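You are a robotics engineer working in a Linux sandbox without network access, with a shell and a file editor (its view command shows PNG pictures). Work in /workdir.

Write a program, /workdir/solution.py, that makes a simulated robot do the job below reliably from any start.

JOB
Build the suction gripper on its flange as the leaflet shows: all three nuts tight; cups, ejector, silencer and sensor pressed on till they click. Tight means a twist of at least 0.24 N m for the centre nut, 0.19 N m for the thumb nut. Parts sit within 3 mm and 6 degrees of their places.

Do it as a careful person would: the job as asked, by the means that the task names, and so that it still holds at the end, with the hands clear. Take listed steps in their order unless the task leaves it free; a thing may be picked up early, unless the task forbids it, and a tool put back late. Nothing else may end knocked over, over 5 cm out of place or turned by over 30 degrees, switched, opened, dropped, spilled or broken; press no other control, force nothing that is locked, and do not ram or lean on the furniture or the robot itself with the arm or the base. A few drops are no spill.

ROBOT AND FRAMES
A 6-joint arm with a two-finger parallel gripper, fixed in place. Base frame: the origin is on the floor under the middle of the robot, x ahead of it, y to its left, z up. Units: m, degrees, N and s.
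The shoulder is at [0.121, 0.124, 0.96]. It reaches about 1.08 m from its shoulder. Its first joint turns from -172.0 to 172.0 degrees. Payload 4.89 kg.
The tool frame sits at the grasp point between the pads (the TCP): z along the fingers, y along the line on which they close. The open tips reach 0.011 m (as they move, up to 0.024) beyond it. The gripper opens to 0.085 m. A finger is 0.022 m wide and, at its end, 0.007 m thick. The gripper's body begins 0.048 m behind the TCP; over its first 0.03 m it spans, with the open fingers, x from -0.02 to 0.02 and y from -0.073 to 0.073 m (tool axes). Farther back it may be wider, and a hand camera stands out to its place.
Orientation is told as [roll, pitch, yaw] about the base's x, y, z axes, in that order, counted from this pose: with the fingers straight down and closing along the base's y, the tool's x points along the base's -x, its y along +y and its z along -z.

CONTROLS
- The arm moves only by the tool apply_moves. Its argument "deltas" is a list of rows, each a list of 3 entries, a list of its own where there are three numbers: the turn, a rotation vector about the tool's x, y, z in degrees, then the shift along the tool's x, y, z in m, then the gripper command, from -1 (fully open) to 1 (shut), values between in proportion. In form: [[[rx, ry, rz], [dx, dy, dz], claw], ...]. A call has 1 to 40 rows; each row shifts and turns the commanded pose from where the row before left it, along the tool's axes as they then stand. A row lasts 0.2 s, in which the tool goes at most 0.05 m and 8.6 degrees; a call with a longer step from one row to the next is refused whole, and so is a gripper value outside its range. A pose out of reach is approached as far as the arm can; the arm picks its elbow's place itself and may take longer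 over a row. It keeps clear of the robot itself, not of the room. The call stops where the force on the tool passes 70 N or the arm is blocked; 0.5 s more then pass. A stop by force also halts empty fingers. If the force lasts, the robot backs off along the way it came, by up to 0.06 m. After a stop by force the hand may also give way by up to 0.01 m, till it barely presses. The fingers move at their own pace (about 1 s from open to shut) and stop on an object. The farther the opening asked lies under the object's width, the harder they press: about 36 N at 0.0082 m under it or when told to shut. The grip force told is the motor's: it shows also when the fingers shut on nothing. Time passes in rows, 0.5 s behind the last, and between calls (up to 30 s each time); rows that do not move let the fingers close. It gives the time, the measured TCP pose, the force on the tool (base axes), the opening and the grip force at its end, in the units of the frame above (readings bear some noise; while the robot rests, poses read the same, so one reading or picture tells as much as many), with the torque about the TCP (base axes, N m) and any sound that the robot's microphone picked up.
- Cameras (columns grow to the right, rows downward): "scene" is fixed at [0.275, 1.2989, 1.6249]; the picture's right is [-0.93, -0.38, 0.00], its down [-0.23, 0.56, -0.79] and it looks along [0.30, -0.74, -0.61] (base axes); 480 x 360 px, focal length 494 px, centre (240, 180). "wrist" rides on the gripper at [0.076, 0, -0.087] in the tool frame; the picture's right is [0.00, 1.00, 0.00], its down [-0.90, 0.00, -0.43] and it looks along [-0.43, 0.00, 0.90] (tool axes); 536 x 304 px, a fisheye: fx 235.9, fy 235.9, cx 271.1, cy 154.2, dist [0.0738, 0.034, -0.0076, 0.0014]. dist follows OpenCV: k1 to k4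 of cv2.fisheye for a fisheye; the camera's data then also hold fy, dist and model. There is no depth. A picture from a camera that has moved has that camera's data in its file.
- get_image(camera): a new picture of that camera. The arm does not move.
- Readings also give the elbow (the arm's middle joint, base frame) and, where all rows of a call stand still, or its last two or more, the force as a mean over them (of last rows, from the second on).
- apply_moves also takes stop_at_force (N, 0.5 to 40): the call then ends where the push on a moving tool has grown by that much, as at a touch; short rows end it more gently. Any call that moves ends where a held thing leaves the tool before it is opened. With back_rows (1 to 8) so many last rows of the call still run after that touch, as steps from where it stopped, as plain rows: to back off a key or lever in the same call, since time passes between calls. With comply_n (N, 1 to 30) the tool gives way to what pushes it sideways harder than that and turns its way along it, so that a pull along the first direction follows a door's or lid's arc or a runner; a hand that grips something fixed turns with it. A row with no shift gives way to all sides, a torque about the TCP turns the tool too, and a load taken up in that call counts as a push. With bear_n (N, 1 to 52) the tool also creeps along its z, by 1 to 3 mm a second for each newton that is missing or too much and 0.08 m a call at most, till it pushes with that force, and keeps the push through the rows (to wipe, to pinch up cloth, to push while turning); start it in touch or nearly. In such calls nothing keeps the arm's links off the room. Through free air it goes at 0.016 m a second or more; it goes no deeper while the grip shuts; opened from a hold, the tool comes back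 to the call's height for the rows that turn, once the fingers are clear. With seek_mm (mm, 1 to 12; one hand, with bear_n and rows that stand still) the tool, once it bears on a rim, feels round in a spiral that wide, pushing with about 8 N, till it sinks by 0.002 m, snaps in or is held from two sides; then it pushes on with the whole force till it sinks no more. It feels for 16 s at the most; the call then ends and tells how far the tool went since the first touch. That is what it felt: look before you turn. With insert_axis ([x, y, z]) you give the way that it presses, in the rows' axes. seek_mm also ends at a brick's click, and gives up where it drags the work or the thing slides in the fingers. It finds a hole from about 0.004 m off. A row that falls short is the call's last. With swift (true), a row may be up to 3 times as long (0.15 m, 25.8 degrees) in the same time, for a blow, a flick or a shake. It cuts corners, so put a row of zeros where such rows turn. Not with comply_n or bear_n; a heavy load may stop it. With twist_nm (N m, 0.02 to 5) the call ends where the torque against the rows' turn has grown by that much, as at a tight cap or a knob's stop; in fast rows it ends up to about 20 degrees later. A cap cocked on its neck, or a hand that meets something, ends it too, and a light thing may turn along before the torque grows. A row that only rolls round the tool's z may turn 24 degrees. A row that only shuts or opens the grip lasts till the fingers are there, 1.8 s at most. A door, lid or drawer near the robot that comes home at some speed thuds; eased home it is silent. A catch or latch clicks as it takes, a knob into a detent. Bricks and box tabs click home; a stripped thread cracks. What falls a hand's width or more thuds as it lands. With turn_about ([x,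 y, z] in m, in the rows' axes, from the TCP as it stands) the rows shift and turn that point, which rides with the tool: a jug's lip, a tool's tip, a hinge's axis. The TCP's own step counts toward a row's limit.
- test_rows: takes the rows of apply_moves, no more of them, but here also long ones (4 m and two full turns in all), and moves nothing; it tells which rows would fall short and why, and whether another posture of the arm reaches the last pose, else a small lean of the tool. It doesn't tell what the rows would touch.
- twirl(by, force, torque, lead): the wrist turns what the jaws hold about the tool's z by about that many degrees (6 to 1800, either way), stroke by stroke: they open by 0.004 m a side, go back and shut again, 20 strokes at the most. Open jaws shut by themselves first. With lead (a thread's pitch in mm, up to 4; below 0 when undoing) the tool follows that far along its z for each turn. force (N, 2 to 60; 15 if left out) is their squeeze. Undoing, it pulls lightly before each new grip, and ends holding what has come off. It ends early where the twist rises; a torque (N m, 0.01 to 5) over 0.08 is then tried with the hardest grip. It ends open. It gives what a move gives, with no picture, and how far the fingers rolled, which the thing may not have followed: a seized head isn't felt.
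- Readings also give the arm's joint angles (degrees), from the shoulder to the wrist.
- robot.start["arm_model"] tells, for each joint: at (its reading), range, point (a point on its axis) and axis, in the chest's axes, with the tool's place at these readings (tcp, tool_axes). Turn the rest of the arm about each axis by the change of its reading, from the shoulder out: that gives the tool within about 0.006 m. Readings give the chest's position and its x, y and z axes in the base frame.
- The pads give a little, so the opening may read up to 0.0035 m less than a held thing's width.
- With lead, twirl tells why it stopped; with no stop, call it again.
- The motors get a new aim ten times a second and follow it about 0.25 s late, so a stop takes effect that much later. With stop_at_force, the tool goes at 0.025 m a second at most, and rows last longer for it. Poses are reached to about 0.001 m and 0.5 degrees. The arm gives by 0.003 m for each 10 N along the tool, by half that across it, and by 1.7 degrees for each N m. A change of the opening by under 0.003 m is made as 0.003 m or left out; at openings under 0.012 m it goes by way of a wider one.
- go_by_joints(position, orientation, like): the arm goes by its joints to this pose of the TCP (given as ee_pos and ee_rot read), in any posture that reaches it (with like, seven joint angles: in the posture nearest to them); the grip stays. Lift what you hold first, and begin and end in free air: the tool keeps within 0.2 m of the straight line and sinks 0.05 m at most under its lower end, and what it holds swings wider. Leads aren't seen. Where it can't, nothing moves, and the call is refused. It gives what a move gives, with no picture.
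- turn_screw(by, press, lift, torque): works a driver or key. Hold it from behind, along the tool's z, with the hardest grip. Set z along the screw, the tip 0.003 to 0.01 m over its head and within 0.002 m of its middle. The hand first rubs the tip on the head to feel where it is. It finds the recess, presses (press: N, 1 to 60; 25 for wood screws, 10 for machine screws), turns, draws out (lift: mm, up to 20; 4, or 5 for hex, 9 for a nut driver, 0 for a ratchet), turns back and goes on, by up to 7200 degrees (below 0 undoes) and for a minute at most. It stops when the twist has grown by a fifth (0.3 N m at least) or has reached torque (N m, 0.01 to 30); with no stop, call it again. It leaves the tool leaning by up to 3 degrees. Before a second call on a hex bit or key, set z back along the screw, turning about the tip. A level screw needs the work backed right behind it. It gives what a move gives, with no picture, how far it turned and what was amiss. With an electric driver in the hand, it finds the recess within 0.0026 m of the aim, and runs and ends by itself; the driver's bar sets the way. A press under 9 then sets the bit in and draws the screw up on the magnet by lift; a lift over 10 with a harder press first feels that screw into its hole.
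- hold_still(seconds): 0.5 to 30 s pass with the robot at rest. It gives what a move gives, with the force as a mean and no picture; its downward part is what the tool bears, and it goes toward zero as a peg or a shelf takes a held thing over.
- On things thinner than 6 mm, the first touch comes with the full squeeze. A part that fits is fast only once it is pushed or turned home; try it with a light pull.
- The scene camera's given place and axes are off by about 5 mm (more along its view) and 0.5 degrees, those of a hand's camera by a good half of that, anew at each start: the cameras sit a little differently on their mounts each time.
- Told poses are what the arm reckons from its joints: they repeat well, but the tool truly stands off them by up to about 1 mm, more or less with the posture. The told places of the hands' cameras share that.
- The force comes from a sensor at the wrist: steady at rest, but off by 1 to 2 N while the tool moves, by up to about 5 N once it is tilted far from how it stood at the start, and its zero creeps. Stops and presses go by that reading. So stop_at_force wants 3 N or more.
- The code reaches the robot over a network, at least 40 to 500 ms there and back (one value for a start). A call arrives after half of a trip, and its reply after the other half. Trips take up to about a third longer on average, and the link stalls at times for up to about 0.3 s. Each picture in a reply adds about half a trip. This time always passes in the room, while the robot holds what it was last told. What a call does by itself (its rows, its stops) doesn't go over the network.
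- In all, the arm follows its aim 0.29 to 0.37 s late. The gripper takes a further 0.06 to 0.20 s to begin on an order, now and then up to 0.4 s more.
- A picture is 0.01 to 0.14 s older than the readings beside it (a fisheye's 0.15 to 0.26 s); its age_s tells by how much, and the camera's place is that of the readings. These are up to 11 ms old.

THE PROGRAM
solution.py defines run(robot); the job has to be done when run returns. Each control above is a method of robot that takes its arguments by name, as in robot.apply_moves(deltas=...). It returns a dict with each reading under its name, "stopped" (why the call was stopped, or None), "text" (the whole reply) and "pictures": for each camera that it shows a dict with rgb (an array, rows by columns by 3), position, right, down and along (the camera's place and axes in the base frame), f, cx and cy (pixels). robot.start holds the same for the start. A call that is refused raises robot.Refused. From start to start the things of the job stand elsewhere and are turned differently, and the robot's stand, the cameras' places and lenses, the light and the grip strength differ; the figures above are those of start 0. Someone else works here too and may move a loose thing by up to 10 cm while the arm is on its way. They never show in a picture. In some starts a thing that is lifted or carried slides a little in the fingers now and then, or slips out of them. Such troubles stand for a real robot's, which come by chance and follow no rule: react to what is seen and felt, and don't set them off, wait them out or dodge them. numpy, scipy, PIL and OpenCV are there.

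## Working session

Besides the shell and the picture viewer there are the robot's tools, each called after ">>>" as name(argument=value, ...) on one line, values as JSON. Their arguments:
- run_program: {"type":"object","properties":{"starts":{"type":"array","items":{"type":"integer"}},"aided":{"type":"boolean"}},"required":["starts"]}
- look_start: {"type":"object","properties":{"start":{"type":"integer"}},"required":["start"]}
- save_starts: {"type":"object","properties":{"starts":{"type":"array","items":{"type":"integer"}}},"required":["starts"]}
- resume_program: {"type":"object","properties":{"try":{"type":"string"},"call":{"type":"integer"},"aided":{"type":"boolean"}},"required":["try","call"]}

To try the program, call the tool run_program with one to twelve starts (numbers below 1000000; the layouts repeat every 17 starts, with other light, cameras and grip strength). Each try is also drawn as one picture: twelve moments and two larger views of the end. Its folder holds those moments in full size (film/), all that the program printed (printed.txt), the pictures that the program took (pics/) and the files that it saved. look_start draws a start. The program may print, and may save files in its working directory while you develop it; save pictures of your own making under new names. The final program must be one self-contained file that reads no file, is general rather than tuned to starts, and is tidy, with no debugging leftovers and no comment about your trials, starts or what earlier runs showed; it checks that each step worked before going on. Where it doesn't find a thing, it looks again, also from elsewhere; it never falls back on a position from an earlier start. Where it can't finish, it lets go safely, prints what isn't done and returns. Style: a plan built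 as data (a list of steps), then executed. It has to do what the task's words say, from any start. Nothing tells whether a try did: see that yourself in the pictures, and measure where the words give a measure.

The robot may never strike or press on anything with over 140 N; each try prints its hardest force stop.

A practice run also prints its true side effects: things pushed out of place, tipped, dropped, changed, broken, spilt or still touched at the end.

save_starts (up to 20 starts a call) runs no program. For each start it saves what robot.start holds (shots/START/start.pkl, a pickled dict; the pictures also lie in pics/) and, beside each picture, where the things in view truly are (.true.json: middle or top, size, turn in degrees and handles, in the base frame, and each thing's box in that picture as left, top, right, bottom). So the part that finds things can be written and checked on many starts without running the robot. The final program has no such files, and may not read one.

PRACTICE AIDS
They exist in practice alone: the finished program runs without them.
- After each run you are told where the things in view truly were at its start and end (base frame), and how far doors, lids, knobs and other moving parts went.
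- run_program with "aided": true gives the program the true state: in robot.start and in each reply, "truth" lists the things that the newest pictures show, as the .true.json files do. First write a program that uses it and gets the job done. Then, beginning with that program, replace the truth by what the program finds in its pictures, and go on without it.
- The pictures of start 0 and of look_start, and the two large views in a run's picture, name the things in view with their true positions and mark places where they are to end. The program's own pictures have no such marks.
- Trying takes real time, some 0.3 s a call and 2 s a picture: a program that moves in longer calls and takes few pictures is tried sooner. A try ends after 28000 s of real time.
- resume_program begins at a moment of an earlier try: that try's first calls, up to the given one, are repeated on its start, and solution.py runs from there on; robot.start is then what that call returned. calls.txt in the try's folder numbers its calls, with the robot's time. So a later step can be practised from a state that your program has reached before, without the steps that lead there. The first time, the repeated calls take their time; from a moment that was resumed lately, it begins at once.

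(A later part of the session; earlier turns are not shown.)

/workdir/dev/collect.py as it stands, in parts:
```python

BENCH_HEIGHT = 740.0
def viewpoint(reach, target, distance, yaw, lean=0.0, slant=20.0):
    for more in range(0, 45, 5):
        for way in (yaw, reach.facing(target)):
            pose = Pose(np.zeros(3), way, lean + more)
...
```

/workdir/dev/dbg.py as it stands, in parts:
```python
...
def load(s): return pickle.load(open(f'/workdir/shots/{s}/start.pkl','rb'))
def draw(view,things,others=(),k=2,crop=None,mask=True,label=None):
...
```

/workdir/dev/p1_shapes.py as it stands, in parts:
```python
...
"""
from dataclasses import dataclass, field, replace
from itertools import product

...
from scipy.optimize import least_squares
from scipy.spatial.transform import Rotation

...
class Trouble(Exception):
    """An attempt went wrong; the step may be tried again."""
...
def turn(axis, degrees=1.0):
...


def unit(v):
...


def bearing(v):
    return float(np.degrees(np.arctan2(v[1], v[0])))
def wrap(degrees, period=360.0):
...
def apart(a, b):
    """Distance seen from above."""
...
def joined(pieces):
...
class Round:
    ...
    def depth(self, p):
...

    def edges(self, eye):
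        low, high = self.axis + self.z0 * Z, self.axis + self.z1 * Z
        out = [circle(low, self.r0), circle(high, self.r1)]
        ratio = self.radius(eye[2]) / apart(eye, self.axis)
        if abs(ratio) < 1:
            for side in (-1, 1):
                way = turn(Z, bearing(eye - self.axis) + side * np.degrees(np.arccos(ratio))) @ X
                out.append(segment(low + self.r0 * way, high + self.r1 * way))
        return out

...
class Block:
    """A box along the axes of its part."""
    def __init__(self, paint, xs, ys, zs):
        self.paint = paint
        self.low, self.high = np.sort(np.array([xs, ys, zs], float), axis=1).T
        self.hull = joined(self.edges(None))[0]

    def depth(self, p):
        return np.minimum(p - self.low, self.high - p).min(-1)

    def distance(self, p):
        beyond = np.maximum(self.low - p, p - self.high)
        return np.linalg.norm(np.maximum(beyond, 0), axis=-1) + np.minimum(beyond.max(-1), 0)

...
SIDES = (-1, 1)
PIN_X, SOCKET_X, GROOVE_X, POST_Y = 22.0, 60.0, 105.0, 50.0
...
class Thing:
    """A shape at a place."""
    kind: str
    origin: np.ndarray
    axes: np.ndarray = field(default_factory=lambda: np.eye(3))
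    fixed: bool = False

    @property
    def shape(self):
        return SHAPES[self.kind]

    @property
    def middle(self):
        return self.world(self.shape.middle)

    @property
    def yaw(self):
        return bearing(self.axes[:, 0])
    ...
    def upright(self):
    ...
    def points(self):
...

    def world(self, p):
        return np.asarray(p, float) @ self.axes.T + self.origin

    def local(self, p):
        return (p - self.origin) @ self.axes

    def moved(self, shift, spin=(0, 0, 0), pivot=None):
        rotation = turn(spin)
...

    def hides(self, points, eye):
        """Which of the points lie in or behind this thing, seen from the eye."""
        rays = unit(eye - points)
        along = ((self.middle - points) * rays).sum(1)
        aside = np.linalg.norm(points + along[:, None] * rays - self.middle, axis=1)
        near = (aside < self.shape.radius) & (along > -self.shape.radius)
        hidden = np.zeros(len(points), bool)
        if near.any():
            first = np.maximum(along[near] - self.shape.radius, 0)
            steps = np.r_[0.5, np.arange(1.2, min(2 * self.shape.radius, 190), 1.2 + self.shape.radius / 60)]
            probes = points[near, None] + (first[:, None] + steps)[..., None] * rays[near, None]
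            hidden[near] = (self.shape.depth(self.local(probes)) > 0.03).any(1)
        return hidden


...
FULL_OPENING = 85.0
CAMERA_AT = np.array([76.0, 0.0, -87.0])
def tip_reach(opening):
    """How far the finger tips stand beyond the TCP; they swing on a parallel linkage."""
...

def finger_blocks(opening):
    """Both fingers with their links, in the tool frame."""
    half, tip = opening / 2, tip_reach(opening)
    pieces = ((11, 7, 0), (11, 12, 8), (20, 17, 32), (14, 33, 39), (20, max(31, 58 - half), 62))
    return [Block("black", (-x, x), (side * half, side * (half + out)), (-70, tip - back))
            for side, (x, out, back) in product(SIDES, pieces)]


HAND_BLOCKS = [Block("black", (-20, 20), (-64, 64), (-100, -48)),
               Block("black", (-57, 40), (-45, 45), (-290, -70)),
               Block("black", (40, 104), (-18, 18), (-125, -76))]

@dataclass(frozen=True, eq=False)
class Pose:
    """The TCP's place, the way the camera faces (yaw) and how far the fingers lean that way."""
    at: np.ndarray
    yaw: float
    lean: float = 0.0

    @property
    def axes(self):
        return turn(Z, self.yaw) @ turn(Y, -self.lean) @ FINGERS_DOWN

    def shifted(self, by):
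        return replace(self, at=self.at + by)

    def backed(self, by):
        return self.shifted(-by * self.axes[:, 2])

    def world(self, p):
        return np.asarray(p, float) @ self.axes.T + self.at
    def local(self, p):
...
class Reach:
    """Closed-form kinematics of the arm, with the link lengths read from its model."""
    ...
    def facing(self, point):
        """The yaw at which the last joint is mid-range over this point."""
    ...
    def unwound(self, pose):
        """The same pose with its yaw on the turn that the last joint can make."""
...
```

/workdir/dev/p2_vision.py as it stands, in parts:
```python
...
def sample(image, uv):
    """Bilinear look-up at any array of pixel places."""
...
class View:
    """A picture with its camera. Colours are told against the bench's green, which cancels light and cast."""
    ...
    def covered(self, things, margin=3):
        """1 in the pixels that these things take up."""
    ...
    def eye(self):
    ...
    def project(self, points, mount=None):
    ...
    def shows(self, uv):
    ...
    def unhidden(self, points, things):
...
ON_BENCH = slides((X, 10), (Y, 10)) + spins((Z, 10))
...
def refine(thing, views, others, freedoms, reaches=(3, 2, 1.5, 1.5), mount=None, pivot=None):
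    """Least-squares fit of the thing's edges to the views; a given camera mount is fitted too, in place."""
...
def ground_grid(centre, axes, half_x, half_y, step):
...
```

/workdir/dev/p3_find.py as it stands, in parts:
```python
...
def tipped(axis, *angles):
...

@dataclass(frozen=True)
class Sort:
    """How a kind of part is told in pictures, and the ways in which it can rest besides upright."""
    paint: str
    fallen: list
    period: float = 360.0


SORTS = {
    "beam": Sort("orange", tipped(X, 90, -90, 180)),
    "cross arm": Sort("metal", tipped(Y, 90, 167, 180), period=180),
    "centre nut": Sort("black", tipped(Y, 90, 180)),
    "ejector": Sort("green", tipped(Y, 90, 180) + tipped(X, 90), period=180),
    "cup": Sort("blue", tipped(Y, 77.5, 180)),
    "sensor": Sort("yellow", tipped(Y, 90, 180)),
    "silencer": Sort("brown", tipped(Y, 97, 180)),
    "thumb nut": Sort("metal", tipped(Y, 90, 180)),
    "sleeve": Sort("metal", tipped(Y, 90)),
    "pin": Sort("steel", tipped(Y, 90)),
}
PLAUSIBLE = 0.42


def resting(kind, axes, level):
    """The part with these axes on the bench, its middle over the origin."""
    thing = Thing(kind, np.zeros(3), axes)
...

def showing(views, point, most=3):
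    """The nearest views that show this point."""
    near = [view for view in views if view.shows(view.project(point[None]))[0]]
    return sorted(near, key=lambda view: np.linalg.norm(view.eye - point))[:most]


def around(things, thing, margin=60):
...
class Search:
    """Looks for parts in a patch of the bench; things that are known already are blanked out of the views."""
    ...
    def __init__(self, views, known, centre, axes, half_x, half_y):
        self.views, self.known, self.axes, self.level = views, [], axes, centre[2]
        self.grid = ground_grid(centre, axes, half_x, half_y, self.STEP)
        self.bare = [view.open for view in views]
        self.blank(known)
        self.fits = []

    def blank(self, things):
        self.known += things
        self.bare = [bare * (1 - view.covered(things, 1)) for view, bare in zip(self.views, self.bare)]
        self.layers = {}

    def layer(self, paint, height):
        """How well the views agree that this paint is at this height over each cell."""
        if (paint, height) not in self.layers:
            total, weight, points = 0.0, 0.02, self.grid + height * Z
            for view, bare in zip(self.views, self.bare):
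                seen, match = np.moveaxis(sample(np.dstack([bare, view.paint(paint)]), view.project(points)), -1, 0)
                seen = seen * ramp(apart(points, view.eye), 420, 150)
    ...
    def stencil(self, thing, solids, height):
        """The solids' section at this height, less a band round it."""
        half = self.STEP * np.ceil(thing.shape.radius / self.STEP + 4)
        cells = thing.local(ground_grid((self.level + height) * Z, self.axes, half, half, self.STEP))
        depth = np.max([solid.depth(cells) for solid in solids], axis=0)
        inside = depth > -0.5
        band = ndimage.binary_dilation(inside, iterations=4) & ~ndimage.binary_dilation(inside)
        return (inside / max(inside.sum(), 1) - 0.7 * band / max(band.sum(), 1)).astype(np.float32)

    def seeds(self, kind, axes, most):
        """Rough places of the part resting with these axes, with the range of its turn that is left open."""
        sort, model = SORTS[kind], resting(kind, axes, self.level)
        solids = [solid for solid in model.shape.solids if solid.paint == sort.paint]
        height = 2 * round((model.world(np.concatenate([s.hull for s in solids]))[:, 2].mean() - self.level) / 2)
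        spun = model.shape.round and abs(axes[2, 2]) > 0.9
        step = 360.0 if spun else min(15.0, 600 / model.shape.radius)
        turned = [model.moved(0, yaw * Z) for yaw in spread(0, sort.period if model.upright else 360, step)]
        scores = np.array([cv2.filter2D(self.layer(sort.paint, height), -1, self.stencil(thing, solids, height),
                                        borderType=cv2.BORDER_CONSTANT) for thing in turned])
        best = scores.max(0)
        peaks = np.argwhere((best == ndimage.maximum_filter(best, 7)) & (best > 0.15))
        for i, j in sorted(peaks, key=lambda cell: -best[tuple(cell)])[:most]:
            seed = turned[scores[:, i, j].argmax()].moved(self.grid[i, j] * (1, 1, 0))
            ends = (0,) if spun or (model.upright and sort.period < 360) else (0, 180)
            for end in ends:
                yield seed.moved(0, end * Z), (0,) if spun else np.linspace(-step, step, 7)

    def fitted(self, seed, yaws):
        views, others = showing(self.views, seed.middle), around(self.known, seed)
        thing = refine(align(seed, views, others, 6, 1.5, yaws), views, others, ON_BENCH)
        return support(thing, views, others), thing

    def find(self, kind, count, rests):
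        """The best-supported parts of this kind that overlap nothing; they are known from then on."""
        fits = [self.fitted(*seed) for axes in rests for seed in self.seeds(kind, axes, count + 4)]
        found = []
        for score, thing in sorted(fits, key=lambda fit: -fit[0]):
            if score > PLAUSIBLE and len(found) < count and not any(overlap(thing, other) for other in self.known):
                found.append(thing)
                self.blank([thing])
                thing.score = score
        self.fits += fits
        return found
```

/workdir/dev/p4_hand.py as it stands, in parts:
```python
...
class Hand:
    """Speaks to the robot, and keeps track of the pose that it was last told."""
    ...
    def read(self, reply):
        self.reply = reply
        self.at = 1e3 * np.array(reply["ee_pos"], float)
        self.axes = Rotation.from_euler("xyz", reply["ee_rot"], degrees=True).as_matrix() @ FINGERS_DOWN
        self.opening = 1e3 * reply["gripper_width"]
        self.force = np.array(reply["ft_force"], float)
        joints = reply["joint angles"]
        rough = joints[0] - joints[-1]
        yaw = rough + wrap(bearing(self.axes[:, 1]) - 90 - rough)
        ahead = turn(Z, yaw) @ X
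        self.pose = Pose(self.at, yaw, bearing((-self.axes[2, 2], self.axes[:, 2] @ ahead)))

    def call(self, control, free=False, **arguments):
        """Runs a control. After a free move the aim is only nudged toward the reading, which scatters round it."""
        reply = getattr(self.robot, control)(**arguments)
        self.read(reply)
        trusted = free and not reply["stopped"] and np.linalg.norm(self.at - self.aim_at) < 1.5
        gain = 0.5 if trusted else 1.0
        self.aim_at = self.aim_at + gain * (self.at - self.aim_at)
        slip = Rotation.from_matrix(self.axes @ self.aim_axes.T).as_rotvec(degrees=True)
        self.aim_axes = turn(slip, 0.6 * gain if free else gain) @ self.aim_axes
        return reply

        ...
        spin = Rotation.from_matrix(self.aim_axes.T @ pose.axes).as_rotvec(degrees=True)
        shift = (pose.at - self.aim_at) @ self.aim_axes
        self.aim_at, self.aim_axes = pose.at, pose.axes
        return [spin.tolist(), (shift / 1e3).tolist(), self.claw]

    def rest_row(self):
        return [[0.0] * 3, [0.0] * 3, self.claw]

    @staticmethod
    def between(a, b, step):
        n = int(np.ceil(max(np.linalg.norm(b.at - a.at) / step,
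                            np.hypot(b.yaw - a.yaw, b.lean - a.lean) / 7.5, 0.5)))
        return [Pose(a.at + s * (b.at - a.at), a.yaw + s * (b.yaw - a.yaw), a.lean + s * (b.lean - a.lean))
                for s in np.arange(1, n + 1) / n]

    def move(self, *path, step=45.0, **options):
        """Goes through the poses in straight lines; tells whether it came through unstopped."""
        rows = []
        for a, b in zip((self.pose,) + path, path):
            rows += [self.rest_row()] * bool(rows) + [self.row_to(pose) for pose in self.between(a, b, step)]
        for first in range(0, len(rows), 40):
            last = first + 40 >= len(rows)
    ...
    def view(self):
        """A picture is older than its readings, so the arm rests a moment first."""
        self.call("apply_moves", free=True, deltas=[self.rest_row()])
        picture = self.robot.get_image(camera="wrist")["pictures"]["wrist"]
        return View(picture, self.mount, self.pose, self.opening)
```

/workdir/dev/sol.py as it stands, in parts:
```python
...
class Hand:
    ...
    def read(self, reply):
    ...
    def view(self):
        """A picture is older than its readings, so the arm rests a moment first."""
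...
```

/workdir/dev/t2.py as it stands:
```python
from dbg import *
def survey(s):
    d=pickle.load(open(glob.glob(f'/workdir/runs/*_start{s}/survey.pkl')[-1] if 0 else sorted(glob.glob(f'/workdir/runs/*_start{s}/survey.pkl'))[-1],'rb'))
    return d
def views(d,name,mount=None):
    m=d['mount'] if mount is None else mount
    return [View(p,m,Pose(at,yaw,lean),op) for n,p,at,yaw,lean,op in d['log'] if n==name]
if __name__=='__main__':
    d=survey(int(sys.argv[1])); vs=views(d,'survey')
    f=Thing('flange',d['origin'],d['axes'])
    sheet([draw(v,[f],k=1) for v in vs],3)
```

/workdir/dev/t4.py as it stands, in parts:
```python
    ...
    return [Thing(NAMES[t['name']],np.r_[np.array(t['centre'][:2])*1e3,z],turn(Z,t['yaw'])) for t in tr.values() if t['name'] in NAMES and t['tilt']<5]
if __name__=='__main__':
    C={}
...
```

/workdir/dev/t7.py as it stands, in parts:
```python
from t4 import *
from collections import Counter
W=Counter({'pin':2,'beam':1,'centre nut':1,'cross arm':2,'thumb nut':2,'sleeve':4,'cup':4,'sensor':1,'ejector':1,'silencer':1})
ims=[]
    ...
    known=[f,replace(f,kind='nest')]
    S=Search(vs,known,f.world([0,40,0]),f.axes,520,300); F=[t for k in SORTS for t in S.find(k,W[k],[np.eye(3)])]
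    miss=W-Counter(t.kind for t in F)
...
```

View /workdir/tmp/a.png

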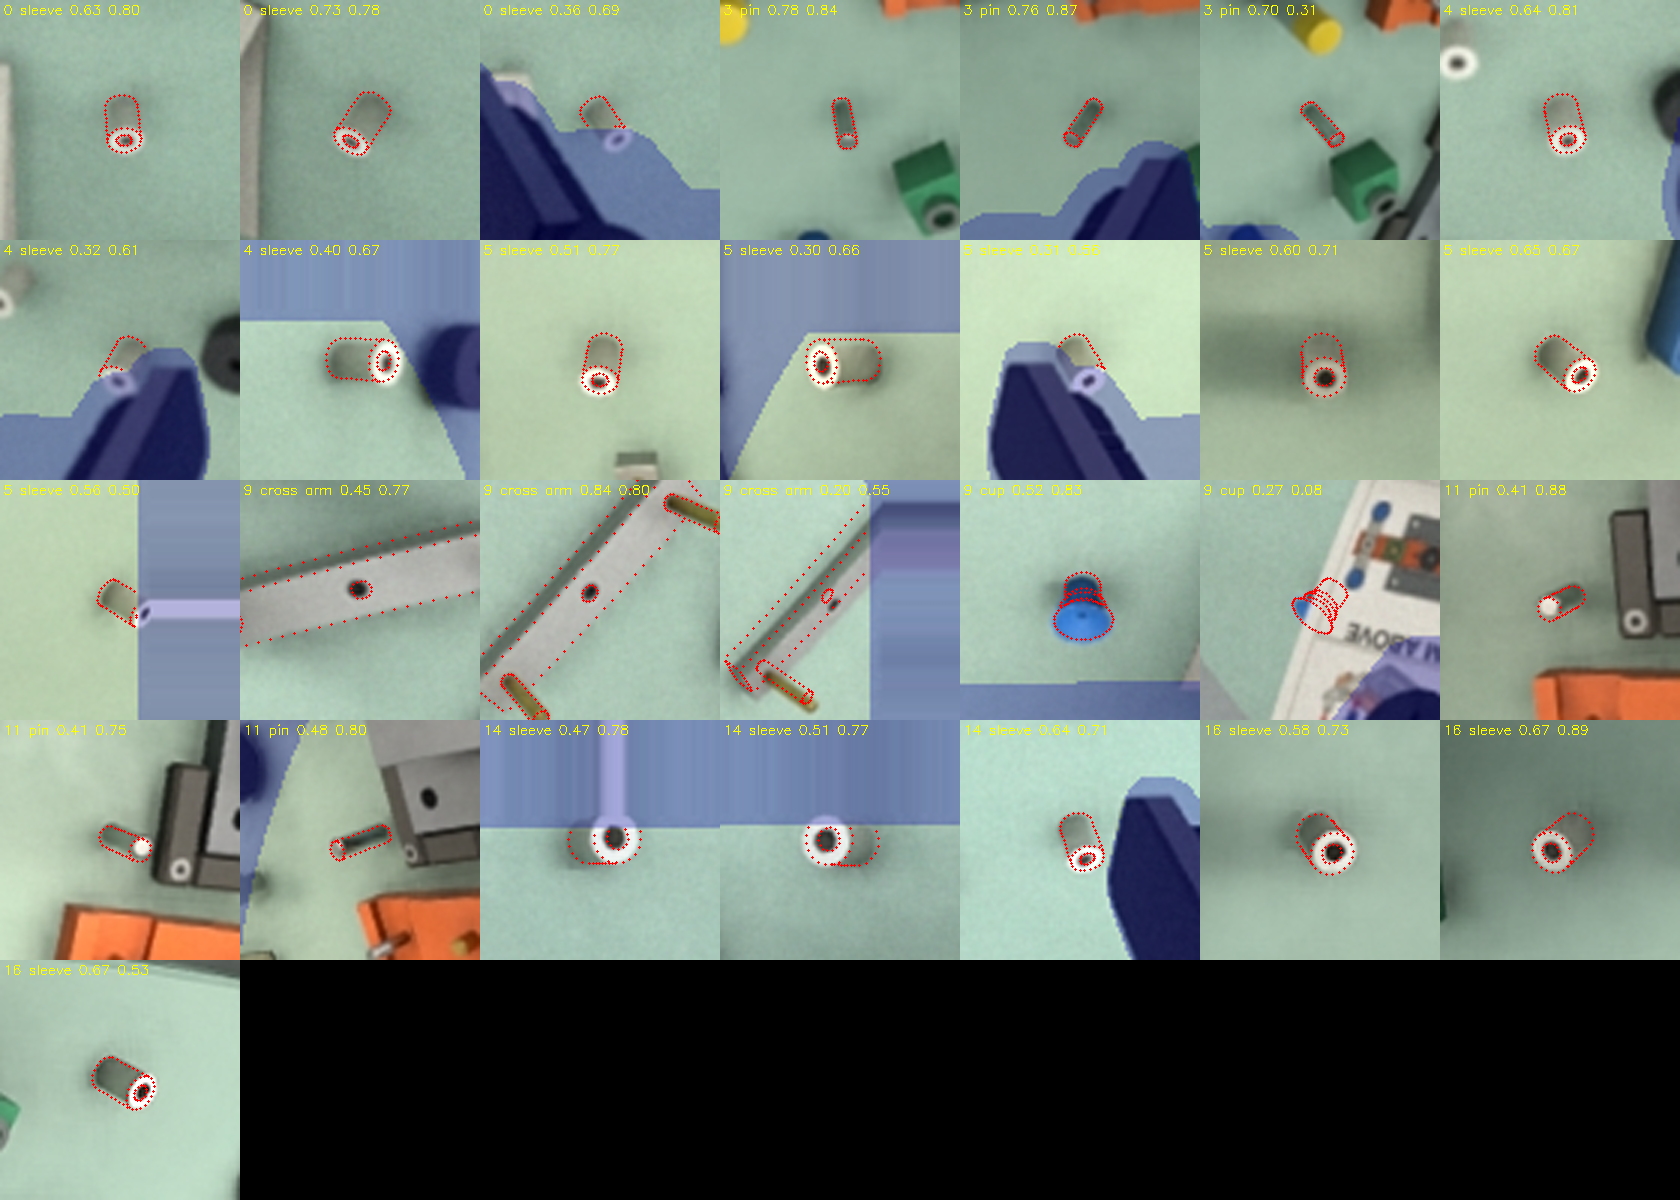

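```bash
cd /workdir/dev; python - <<'E'
s=open('p3_find.py').read()
s=s.replace('''        self.blank(known)
        self.fits = []
''','''        self.blank(known)
        self.fits = []
        self.clear = np.max([sample(view.open * (1 - view.foreign), view.project(self.grid))
                             * (apart(self.grid, view.eye) < 400) for view in views], axis=0)
        self.on_bench = self.bench_outline()

    def bench_outline(self):
        patches, _ = ndimage.label(ndimage.binary_opening(self.clear > 0.5, iterations=3))
        mask = np.zeros(patches.shape, np.uint8)
        if patches.any():
            cells = np.argwhere(patches == 1 + np.bincount(patches.ravel())[1:].argmax())
            cv2.fillConvexPoly(mask, cv2.convexHull(cells[:, ::-1].astype(np.int32)), 1)
        return ndimage.binary_erosion(mask, iterations=2)
''')
s=s.replace("0.7 * band","1.2 * band")
s=s.replace("best = scores.max(0)\n","best = scores.max(0) * self.on_bench\n").replace("(best > 0.15)","(best > 0.08)").replace("count + 4","count + 6")
s+='''
    def leaflet(self):
        """The leaflet, by the straight front of the patch of bench that it hides behind the flange."""
        cells = ground_grid(np.zeros(3), np.eye(3), 250, 100, self.STEP)
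        behind = (self.grid - self.grid.mean((0, 1))) @ self.axes[:, 1] > 0
        trials = []
        for yaw in range(-24, 25, 2):
            x, y, _ = np.moveaxis(cells @ turn(Z, yaw), -1, 0)
            inside = (abs(x) < 212) & (y > 0) & (y < 25)
            band = (abs(x) < 240) & (y > -20) & (y < 25) & ~inside
            score = behind * cv2.filter2D(self.clear, -1, (band / band.sum() - inside / inside.sum()))
            trials.append((score.max(), yaw, self.grid.reshape(-1, 3)[score.argmax()]))
        _, yaw, foot = max(trials, key=lambda trial: trial[0])
        sheet = Thing("leaflet", foot, self.axes @ turn(Z, yaw) @ turn(X, -LEAFLET_LEAN), fixed=True)
        sheet = refine(sheet, showing(self.views, foot, 4), [], ON_BENCH, (6, 4, 3, 2), pivot=foot)
        self.blank([sheet])
        return sheet
'''
s=s.replace("PLAUSIBLE = 0.42\n","PLAUSIBLE = 0.42\nLEAFLET_LEAN = 30.0\n")
s=s.replace('''def showing(views, point, most=3):
    """The nearest views that show this point."""
    near = [view for view in views if view.shows(view.project(point[None]))[0]]
''','''def showing(views, point, most=3, things=()):
    """The nearest views that show this point."""
    near = [view for view in views if view.unhidden(point[None], things)[0]]
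''')
s=s.replace('''        views, others = showing(self.views, seed.middle), around(self.known, seed)
''','''        others = around(self.known, seed)
        views = showing(self.views, seed.middle, things=others)
''')
open('p3_find.py','w').write(s)
s=open('p1_shapes.py').read()
s=s.replace('''            first = np.maximum(along[near] - self.shape.radius, 0)
            steps = np.r_[0.5, np.arange(1.2, min(2 * self.shape.radius, 190), 1.2 + self.shape.radius / 60)]
            probes = points[near, None] + (first[:, None] + steps)[..., None] * rays[near, None]
            hidden[near] = (self.shape.depth(self.local(probes)) > 0.03).any(1)
''','''            starts, ways = self.local(points[near] + 0.5 * rays[near]), rays[near] @ self.axes
            hidden[near] = np.any([solid.blocks(starts, ways) for solid in self.shape.solids], axis=0)
''')
s=s.replace('''    def edges(self, eye):
        low, high = self.axis''','''    def blocks(self, starts, ways):
        """Which of these rays pass through the solid."""
        middle = self.axis + (self.z0 + self.z1) / 2 * Z
        half = np.hypot(max(self.r0, self.r1), (self.z1 - self.z0) / 2)
        first = np.maximum(((middle - starts) * ways).sum(1) - half, 0)
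        steps = first[:, None] + np.r_[0, np.arange(0.7, 2 * half, 1.2)]
        return (self.depth(starts[:, None] + steps[..., None] * ways[:, None]) > 0.03).any(1)

    def edges(self, eye):
        low, high = self.axis''')
s=s.replace('''    def distance(self, p):''','''    def blocks(self, starts, ways):
        """Which of these rays pass through the solid."""
        ends = (np.array([self.low + 0.03, self.high - 0.03])[:, None] - starts) / (ways + 1e-12)
        return ends.max(0).min(1) > np.maximum(ends.min(0).max(1), 0)

    def distance(self, p):''')
open('p1_shapes.py','w').write(s)
s=open('t7.py').read()
s=s.replace("F=[t for","L=S.leaflet(); lims.append(draw(vs[7],[L],k=1,label=f'{s} {f.local(L.origin).round()} {wrap(L.yaw-f.yaw):.1f}')[100:]); F=[t for").replace("ims=[]\n","ims=[];lims=[]\n")+"sheet(lims,3,'/workdir/tmp/b.png')\n"
open('t7.py','w').write(s)
E
python t7.py
```

```text
0 {'sensor': 1} [] [(0.5, 'thumb nut'), (0.55, 'silencer'), (0.58, 'thumb nut')] [(0.6, 'beam', 'other'), (0.3, 'sleeve', 'same'), (0.27, 'cup', 'other')] 4.4
1 {} [] [(0.63, 'sleeve'), (0.65, 'ejector'), (0.66, 'cup')] [(0.78, 'beam', 'other'), (0.45, 'sleeve', 'other'), (0.29, 'cup', 'other')] 4.5
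2 {} [] [(0.44, 'ejector'), (0.62, 'silencer'), (0.64, 'cross arm')] [(0.69, 'beam', 'other'), (0.31, 'cup', 'other'), (0.31, 'cup', 'other')] 4.3
3 {} [] [(0.57, 'pin'), (0.61, 'thumb nut'), (0.62, 'sensor')] [(0.66, 'beam', 'other'), (0.29, 'cup', 'other'), (0.27, 'cup', 'other')] 4.5
4 {} [] [(0.46, 'pin'), (0.49, 'ejector'), (0.52, 'sleeve')] [(0.57, 'beam', 'other'), (0.24, 'cup', 'other'), (0.23, 'cup', 'other')] 4.3
5 {} [] [(0.45, 'ejector'), (0.52, 'sleeve'), (0.57, 'thumb nut')] [(0.63, 'beam', 'other'), (0.3, 'cup', 'other'), (0.29, 'cup', 'other')] 4.4
6 {} [] [(0.58, 'pin'), (0.59, 'ejector'), (0.64, 'thumb nut')] [(0.67, 'beam', 'other'), (0.29, 'cup', 'other'), (0.23, 'thumb nut', 'same')] 4.7
7 {} [] [(0.63, 'thumb nut'), (0.64, 'cup'), (0.66, 'cup')] [(0.66, 'beam', 'other'), (0.3, 'cup', 'other'), (0.29, 'cup', 'other')] 4.6
8 {} [] [(0.57, 'pin'), (0.62, 'thumb nut'), (0.62, 'thumb nut')] [(0.67, 'beam', 'other'), (0.29, 'cup', 'other'), (0.28, 'cup', 'other')] 4.6
9 {'cross arm': 1, 'cup': 1} ['cross arm', 'cup'] [(0.5, 'sensor'), (0.51, 'pin'), (0.52, 'centre nut')] [(0.5, 'beam', 'other'), (0.41, 'cross arm', 'other'), (0.38, 'cup', 'other')] 4.6
10 {} [] [(0.52, 'cup'), (0.53, 'ejector'), (0.53, 'thumb nut')] [(0.63, 'beam', 'other'), (0.28, 'cup', 'other'), (0.28, 'beam', 'same')] 5.8
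11 {} [] [(0.63, 'cup'), (0.63, 'thumb nut'), (0.63, 'thumb nut')] [(0.7, 'beam', 'other'), (0.3, 'cup', 'other'), (0.27, 'cup', 'other')] 4.9
12 {'silencer': 1} [] [(0.45, 'ejector'), (0.54, 'thumb nut'), (0.57, 'sleeve')] [(0.58, 'beam', 'other'), (0.29, 'silencer', 'other'), (0.29, 'cup', 'other')] 4.6
13 {} [] [(0.62, 'thumb nut'), (0.63, 'ejector'), (0.64, 'thumb nut')] [(0.68, 'beam', 'other'), (0.29, 'cup', 'other'), (0.28, 'pin', 'other')] 5.7
14 {} [] [(0.6, 'thumb nut'), (0.63, 'cross arm'), (0.64, 'sleeve')] [(0.68, 'beam', 'other'), (0.32, 'cup', 'other'), (0.32, 'cup', 'other')] 4.5
15 {} [] [(0.45, 'sensor'), (0.51, 'ejector'), (0.54, 'cross arm')] [(0.7, 'beam', 'other'), (0.42, 'cross arm', 'other'), (0.29, 'cup', 'other')] 4.2
16 {} [] [(0.6, 'sleeve'), (0.61, 'cross arm'), (0.61, 'thumb nut')] [(0.7, 'beam', 'other'), (0.31, 'cup', 'other'), (0.29, 'cup', 'other')] 5.6
```

View /workdir/tmp/b.png

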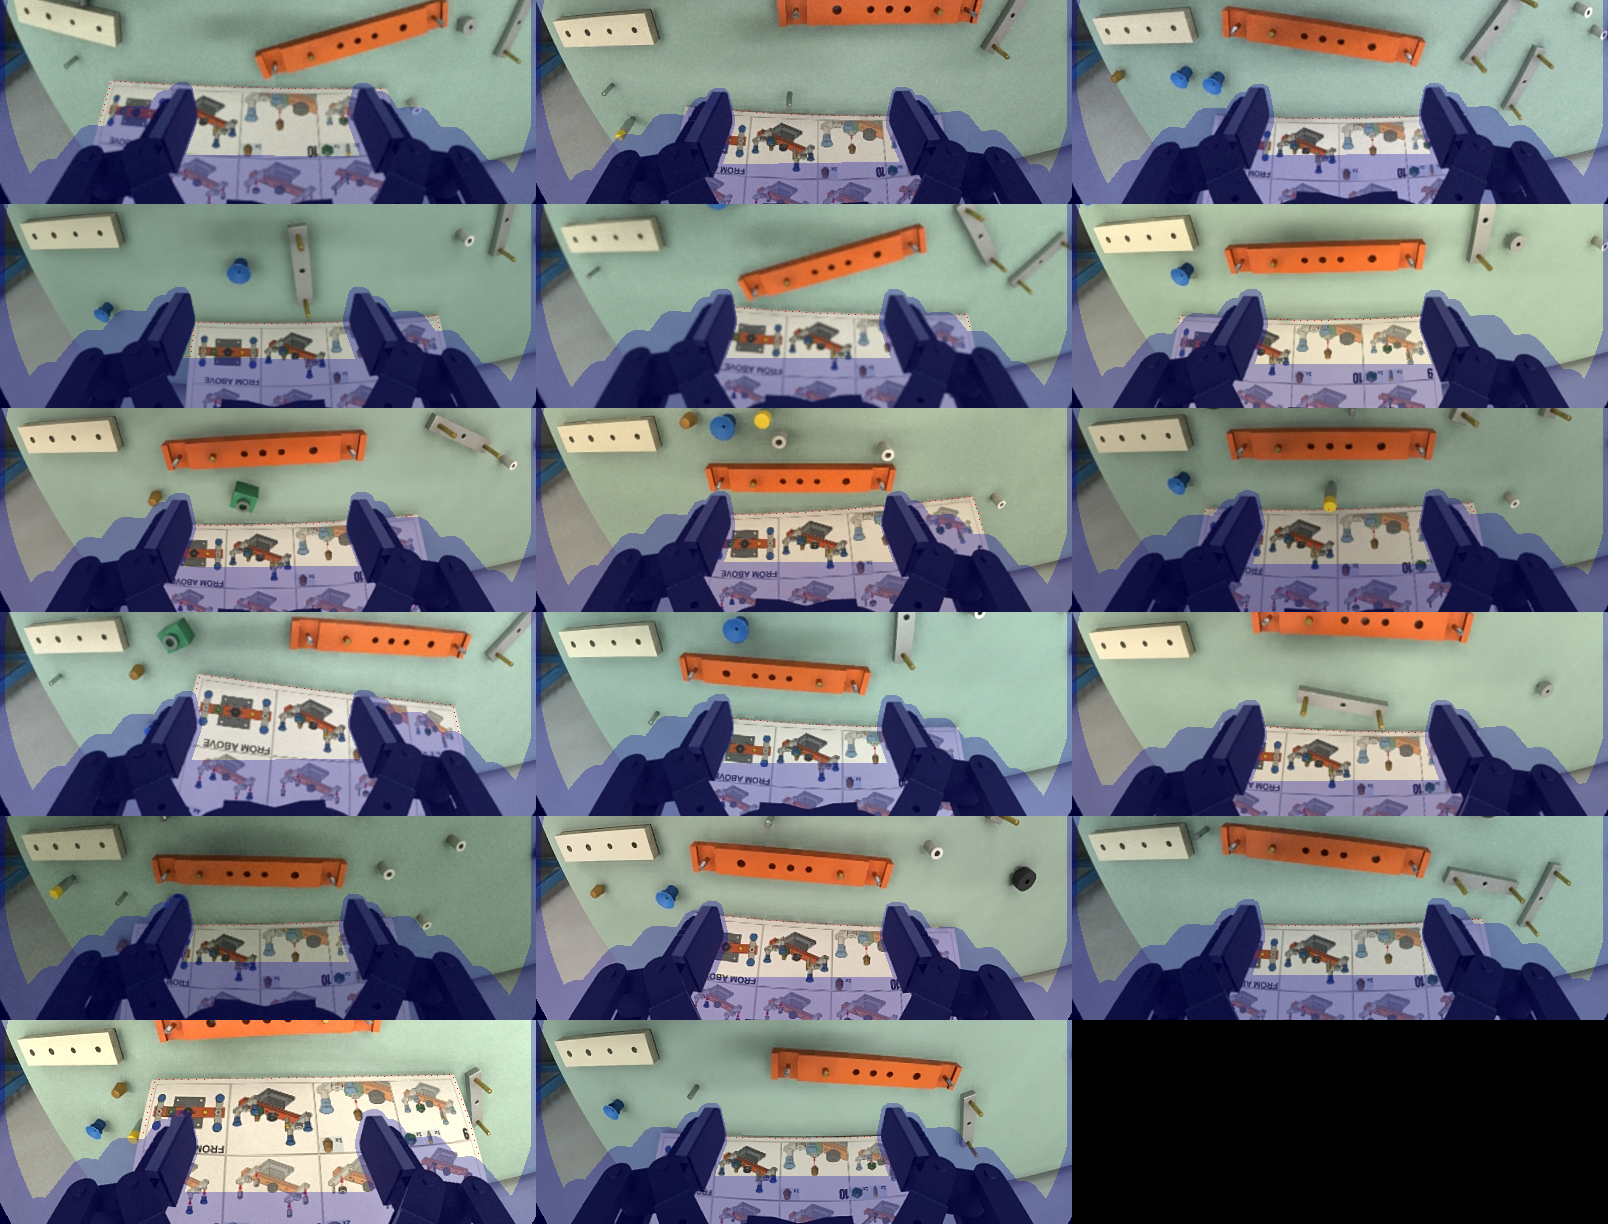

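```bash
cd /workdir/dev; python - <<'E'
s=open('p3_find.py').read()
s=s.replace('''    """How a kind of part is told in pictures, and the ways in which it can rest besides upright."""
    paint: str
    fallen: list
    period: float = 360.0
''','''    """What is known of a kind of part."""
    paint: str              # the colour that tells it in pictures
    fallen: list            # how it can rest besides upright
    grips: list             # where to hold it; the first is the one to mount it with
    period: float = 360.0   # the turn after which it is the same
    alike: tuple = (0,)     # turns after which it looks nearly the same
''')
s=s.replace('''@dataclass(frozen=True)
class Sort:''','''@dataclass(frozen=True, eq=False)
class Grip:
    """A point of the part that comes between the pads, its width there, and the axis of closing (None: any)."""
    centre: tuple
    width: float
    across: np.ndarray = None


@dataclass(frozen=True)
class Sort:''')
a=s.index('SORTS = {'); b=s.index('PLAUSIBLE')
s=s[:a]+'''SORTS = {
    "beam": Sort("orange", tipped(X, 90, -90, 180),
                 [Grip((x, 0, 9), 36, Y) for x in (0, -40, 40)] + [Grip((GROOVE_X, 0, 28), 6)], alike=(0, 180)),
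    "cross arm": Sort("metal", tipped(Y, 90, 167, 180),
                      [Grip((0, y, 11), 22, X) for y in (0, -28, 28)] + [Grip((0, POST_Y * i, 27), 7) for i in SIDES],
                      period=180),
    "centre nut": Sort("black", tipped(Y, 90, 180), [Grip((0, 0, 13), 36)]),
    "ejector": Sort("green", tipped(Y, 90, 180) + tipped(X, 90), [Grip((0, 0, 13), 28, Y), Grip((0, 0, 13), 32, X)],
                    period=180, alike=(0, 90)),
    "cup": Sort("blue", tipped(Y, 77.5, 180), [Grip((0, 0, 18), 30)]),
    "sensor": Sort("yellow", tipped(Y, 90, 180), [Grip((0, 0, 35), 16)]),
    "silencer": Sort("brown", tipped(Y, 97, 180), [Grip((0, 0, 12), 18)]),
    "thumb nut": Sort("metal", tipped(Y, 90, 180), [Grip((0, 0, 10), 25)]),
    "sleeve": Sort("metal", tipped(Y, 90), [Grip((0, 0, 15), 16)]),
    "pin": Sort("steel", tipped(Y, 90), [Grip((0, 0, 23), 8)]),
}
'''+s[b:]
s=s.replace('''            ends = (0,) if spun or (model.upright and sort.period < 360) else (0, 180)
            for end in ends:
''','''            for end in sort.alike if model.upright or spun else (0, 180):
''')
s=s.replace("                thing.score = score\n","").replace("        self.fits += fits\n","").replace("        self.fits = []\n","")
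s+='''
    def clutter(self):
        """Points on whatever else stands in the patch, taken to be as high as a low tray."""
        strange = np.max([sample(view.open * view.foreign * (1 - view.covered(self.known, 5)), view.project(self.grid))
                          * (apart(self.grid, view.eye) < 400) for view in self.views], axis=0)
        cells = ndimage.binary_opening((strange > 0.5) & (self.clear < 0.3), iterations=1)
        rim = cells & ~ndimage.binary_erosion(cells)
        rim[::3, ::3] = cells[::3, ::3]
        return np.concatenate([self.grid[rim] + height * Z for height in (4, 11, 18, 25)])
'''
open('p3_find.py','w').write(s)

s=open('p1_shapes.py').read()
s=s.replace('''    def shifted(self, by):''','''    @staticmethod
    def of(at, axes, near_yaw=0.0):
        yaw = near_yaw + wrap(bearing(axes[:, 1]) - 90 - near_yaw)
        return Pose(at, yaw, bearing((-axes[2, 2], axes[:, 2] @ turn(Z, yaw) @ X)))

    def shifted(self, by):''')
s=s.replace('''    def backed(self, by):
        return self.shifted(-by * self.axes[:, 2])

''','')
s=s.replace('''    @property
    def axes(self):
        return turn(Z, self.yaw)''','''    @cached_property
    def axes(self):
        return turn(Z, self.yaw)''')
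s=s.replace("from itertools import product","from functools import cached_property, lru_cache\nfrom itertools import product").replace("from dataclasses","from collections import Counter\nfrom dataclasses")
s=s.replace('''def finger_blocks(opening):''','''@lru_cache
def finger_blocks(opening):''')
s=s.replace('''    def hides(self, points, eye):''','''    def seen_from(self, frame):
        return replace(self, origin=frame.local(self.origin), axes=frame.axes.T @ self.axes)

    def carried_by(self, frame):
        return replace(self, origin=frame.world(self.origin), axes=frame.axes @ self.axes)

    def hides(self, points, eye):''')
s=s.replace('''        self.hull = joined(self.edges(None))[0]

''','''
    @cached_property
    def hull(self):
        return joined(self.edges(None))[0]

''')
s=s.replace("    fixed: bool = False\n","")
open('p1_shapes.py','w').write(s)
s=open('p3_find.py').read().replace(", fixed=True",""); open('p3_find.py','w').write(s)
s=open('p4_hand.py').read()
s=s.replace('''        rough = joints[0] - joints[-1]
        yaw = rough + wrap(bearing(self.axes[:, 1]) - 90 - rough)
        ahead = turn(Z, yaw) @ X
        self.pose = Pose(self.at, yaw, bearing((-self.axes[2, 2], self.axes[:, 2] @ ahead)))
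''','''        self.pose = Pose.of(self.at, self.axes, joints[0] - joints[-1])
''')
s=s.replace('''

BENCH_HEIGHT = 740.0
''','')
s=s.replace('''    def call(self''','''    def world(self, p):
        return np.asarray(p, float) @ self.axes.T + self.at

    def local(self, p):
        return (p - self.at) @ self.axes

    def call(self''')
s=s.replace("return View(picture, self.mount, self.pose, self.opening)","return View(picture, self.mount, self.pose, round(self.opening))")
open('p4_hand.py','w').write(s)
E
cat > p5_room.py <<'E'


# ---------------------------------------------------------------- planning

@dataclass(frozen=True, eq=False)
class Grasp:
    pose: Pose
    grip: Grip
    opening: float
    cost: float


class Room:
    """What stands where, and the poses and ways that keep clear of it."""

    def __init__(self, reach, level):
        self.reach, self.level = reach, level
        self.fixed, self.loose = [], []
        self.clutter = np.empty((0, 3))

    @property
    def things(self):
        return self.fixed + self.loose

    def obstacles(self, but=()):
        return np.concatenate([self.clutter] + [thing.points for thing in self.things if thing not in but])

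    def gaps(self, pose, opening, points, load=None):
        """The least gap at the fingers, and at the rest of the arm with its load; None out of reach."""
        posture = self.reach.posture(pose)
        if posture is None:
            return None
        local = pose.local(points[apart(points, pose.at) < 330])
        fingers = least_gap(finger_blocks(round(opening)), local)
        blocks = HAND_BLOCKS + ([] if load is None else [bounds(load)])
        body = min(least_gap(blocks, local), min(pose.world(block.hull)[:, 2].min() for block in HAND_BLOCKS) - self.level)
        joints = posture[1]
        links = np.concatenate([np.linspace(a, b, 8) for a, b in zip(joints, joints[1:])])
        tall = points[points[:, 2] > links[:, 2].min() - 100]
        nearest = cdist(links, tall).min() if len(tall) else np.inf
        return fingers, min(body, min(nearest, links[:, 2].min() - self.level) - LINK_RADIUS)

    def crowding(self, pose, opening, points, load=None):
        """A cost that grows as the hand comes near other things."""
        gaps = self.gaps(pose, opening, points, load)
        if gaps is None or not self.reach.posture(pose.shifted(55 * Z), spare=4):
            return np.inf
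        fingers, body = gaps
        return (max(0, 8 - fingers) * 0.5 + max(0, 3 - fingers) * 6 + max(0, 20 - body) * 0.2 + max(0, 6 - body) * 6
                + abs(self.reach.posture(pose)[0]) / 90)

    def hover(self, pose, opening, load=None):
        """The lowest pose straight above from which the hand can go sideways."""
        points, best = self.obstacles(), pose
        for rise in range(20, 130, 10):
            gaps = self.gaps(pose.shifted(rise * Z), opening, points, load)
            if gaps is None:
                break
            best = pose.shifted(rise * Z)
            if min(gaps) > WAY_GAP + 2:
                break
        return best

    def route(self, start, goal, opening, load=None):
        """Corners of a way to the goal: the first that keeps clear, or else the roomiest."""
        points = self.obstacles()
        best, best_gap = None, -np.inf
        for path in self.ways(start, goal):
            poses = [pose for a, b in zip([start] + path, path) for pose in Hand.between(a, b, 15)]
            if all(self.reach.posture(pose, spare=2) for pose in poses):
                gap = np.inf
                for pose in poses[:-1]:
                    gap = min(gap, *(self.gaps(pose, opening, points, load) or [gap]))
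                    if gap <= best_gap:
                        break
                if gap > WAY_GAP:
                    return path
                if gap > best_gap:
                    best, best_gap = path, gap
        if best_gap < 3:
            raise Trouble("there is no clear way")
        return best

    def ways(self, start, goal):
        yield [goal]
        for rise in (0, 25, 50, 90, 140):
            height = max(start.at[2], goal.at[2]) + rise
            a, b = (pose.shifted((height - pose.at[2]) * Z) for pose in (start, goal))
            yield [a, b, goal]
            inner_a, inner_b = (replace(pose, at=self.drawn_in(pose.at)) for pose in (a, b))
            yield [inner_a, inner_b, goal]
            yield [a, inner_a, inner_b, b, goal]

    def drawn_in(self, point):
        """The point brought toward the robot, to where the hand can turn freely."""
        radius = apart(point, self.reach.base)
        return point + unit((point - self.reach.base) * (1, 1, 0)) * (np.clip(radius - 100, 450, 680) - radius)

    def viewpoint(self, target, distance, yaw, slant=10.0, lean=0.0):
        """A pose from which the camera sees the target from that distance, the sight line slanted from the fingers."""
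        points, options = self.obstacles(), []
        for more, way, farther in product(range(0, 50, 8), (yaw, self.reach.facing(target)), (0, 50, 110)):
            pose = Pose(np.zeros(3), way, lean + more)
            sight = pose.axes @ turn(Y, -slant) @ Z
            pose = self.reach.unwound(pose.shifted(target - (distance + farther) * sight - pose.world(CAMERA_AT)))
            options.append((more + 5 * (way != yaw) + farther / 4, pose))
        for _, pose in sorted(options, key=lambda option: option[0]):
            if min(self.gaps(pose, FULL_OPENING, points) or [0]) > WAY_GAP + 2:
                return pose
        raise Trouble("there is no place to look from")

    def holds(self, part, leans):
        """Every way of having the part between the pads, with a cost for the way itself."""
        for rank, grip in enumerate(SORTS[part.kind].grips):
            closing = np.cross(Z, part.axes[:, 2]) if grip.across is None else part.axes @ grip.across
            if grip.across is None and abs(part.axes[2, 2]) > 0.9:
                yaws = self.reach.facing(part.origin) + np.arange(0, 360, 15)
            elif abs(closing[2]) < 0.25:
                yaws = bearing(closing) + np.array([-90, 90])
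            else:
                continue
            tip = tip_reach(grip.width)
            for yaw, lean in product(yaws, leans):
                pose = Pose(np.zeros(3), yaw, lean)
                pad = np.array([np.clip(lean / 6, -6, 6), 0, tip - PAD_DEPTH])
                pose = pose.shifted(part.world(grip.centre) - pose.world(pad))
                lowest = pose.world([(x, 0, tip) for x in (-11, 11)])[:, 2].min()
                pose = pose.shifted(max(0.0, self.level + 1.8 - lowest) * Z)
                if pose.local(part.world(grip.centre))[2] < tip - 0.5:
                    yield self.reach.unwound(pose), grip, 10 * bool(rank or lean) + 2 * rank + abs(lean) / 8

    def grasps(self, part, leans=(0, 8, -8, 16, -16, 24, -24, 32, -32, 40, -40, 48, -48), most=1):
        """The cheapest grasps."""
        points, best = self.obstacles(but=[part]), []
        for pose, grip, cost in sorted(self.holds(part, leans), key=lambda hold: hold[2]):
            if len(best) == most and cost > best[-1].cost:
                break
            for margin, more in ((13, 0), (7, 2)):
                total = cost + more + self.crowding(pose, grip.width + margin, points)
                if total < 60:
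                    best = sorted(best + [Grasp(pose, grip, grip.width + margin, total)], key=lambda g: g.cost)[:most]
        return best

    def placing(self, load, place, opening, but=()):
        """The cheapest pose, with its cost, that brings the load to the place in any of its equal turns."""
        period = 15 if load.shape.round else SORTS[load.kind].period
        points, options = self.obstacles(but), []
        for spin in np.arange(0, 360, period):
            axes = turn(Z, spin) @ place.axes @ load.axes.T
            pose = Pose.of(np.zeros(3), axes)
            pose = self.reach.unwound(pose.shifted(place.origin - pose.world(load.origin)))
            options.append((self.crowding(pose, opening, points), pose))
        return min(options, key=lambda option: option[0])

    def free_spots(self, part, near):
        """Bare places on the bench within easy reach, the roomiest and nearest first."""
        flange = self.fixed[0]
        spots = ground_grid(flange.world((0, 0, 0)), flange.axes, 360, 160, 20).reshape(-1, 3)
        room = KDTree(self.obstacles(but=[part])[:, :2]).query(spots[:, :2])[0] - part.shape.radius
        radius = apart(spots, self.reach.base)
        cost = 6 * np.maximum(0, 45 - room) + 4 * np.maximum(0, abs(radius - 630) - 170) + 0.3 * apart(spots, near)
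        return spots[np.argsort(cost)]


def bounds(thing):
    hull = thing.world(thing.shape.hull)
    return Block("grey", *np.stack([hull.min(0), hull.max(0)], 1))


def least_gap(blocks, points, far=40.0):
    low, high = np.min([b.low for b in blocks], 0) - far, np.max([b.high for b in blocks], 0) + far
    near = points[((points > low) & (points < high)).all(1)]
    return min(far, *(block.distance(near).min() for block in blocks)) if len(near) else far


LINK_RADIUS, WAY_GAP, PAD_DEPTH = 60.0, 12.0, 5.0
E
sed -i 's/^from scipy.spatial.transform/from scipy.spatial import KDTree\nfrom scipy.spatial.distance import cdist\nfrom scipy.spatial.transform/' p1_shapes.py
cat > t8.py <<'E'
from t4 import *
W=Counter({'pin':2,'beam':1,'centre nut':1,'cross arm':2,'thumb nut':2,'sleeve':4,'cup':4,'sensor':1,'ejector':1,'silencer':1})
def room(s):
    fn=f'/workdir/tmp/room{s}.pkl'
    if os.path.exists(fn): return pickle.load(open(fn,'rb'))
    d=survey(s); vs=views(d,'survey'); f=Thing('flange',d['origin'],d['axes'])
    S=Search(vs,[f,replace(f,kind='nest')],f.world([0,60,0]),f.axes,520,320); S.leaflet()
    R=Room(Reach(load(s)),f.origin[2]); R.fixed=list(S.known)
    R.loose=[t for k in SORTS for t in S.find(k,W[k],[np.eye(3)])]
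    m=W-Counter(t.kind for t in R.loose)
    R.loose+=[t for k in m for t in S.find(k,m[k],SORTS[k].fallen)]
    R.clutter=S.clutter(); pickle.dump(R,open(fn,'wb')); return R
if __name__=='__main__':
  for s in (map(int,sys.argv[1:]) if sys.argv[1:] else range(17)):
    R=room(s); t0=time.time(); out=[]
    for t in R.loose:
        g=R.grasps(t)
        if not g: out.append(f'NONE {t.kind} r{apart(t.origin,R.reach.base):.0f} up{t.upright}')
        elif g[0].cost>5: g=g[0]; out.append(f'{t.kind} c{g.cost:.0f} L{g.pose.lean} g{SORTS[t.kind].grips.index(g.grip)} {np.round(R.gaps(g.pose,g.opening,R.obstacles([t])))}')
    print(s,len(R.loose),len(R.clutter),round(time.time()-t0,1),'; '.join(out))
E
rm -f ../tmp/room*.pkl; python t8.py
```

```text
0 19 16372 2.4 cross arm c14 L32 g0 [34. 25.]; thumb nut c11 L8 g0 [11. 40.]; sleeve c18 L-48 g0 [23. 31.]
1 19 16324 2.6 
2 19 16264 2.5 sleeve c11 L8 g0 [15. 40.]
3 19 10572 2.4 
4 19 16216 2.7 cross arm c21 L40 g3 [40. 27.]
5 19 16084 2.5 
6 19 16060 2.5 cross arm c11 L8 g0 [34. 39.]; sleeve c15 L40 g0 [17. 18.]
7 19 16572 2.6 
8 19 16136 3.1 beam c14 L0 g1 [ 6. 29.]
9 17 17584 2.4 
10 19 15984 2.5 sleeve c12 L16 g0 [39. 40.]
11 19 16248 2.6 thumb nut c12 L16 g0 [40. 40.]
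12 19 16392 2.4 ejector c14 L0 g1 [ 5. 40.]; sleeve c13 L24 g0 [17. 24.]; NONE silencer r921 upFalse
13 19 16088 2.6 centre nut c13 L24 g0 [40. 23.]
14 19 16152 2.6 cross arm c11 L8 g0 [21. 33.]
15 19 16472 3.5 cross arm c20 L16 g4 [10. 20.]; sensor c14 L24 g0 [16. 19.]
16 19 16300 3.7 cross arm c12 L16 g0 [40. 40.]; sleeve c15 L-16 g0 [ 3. 40.]
```

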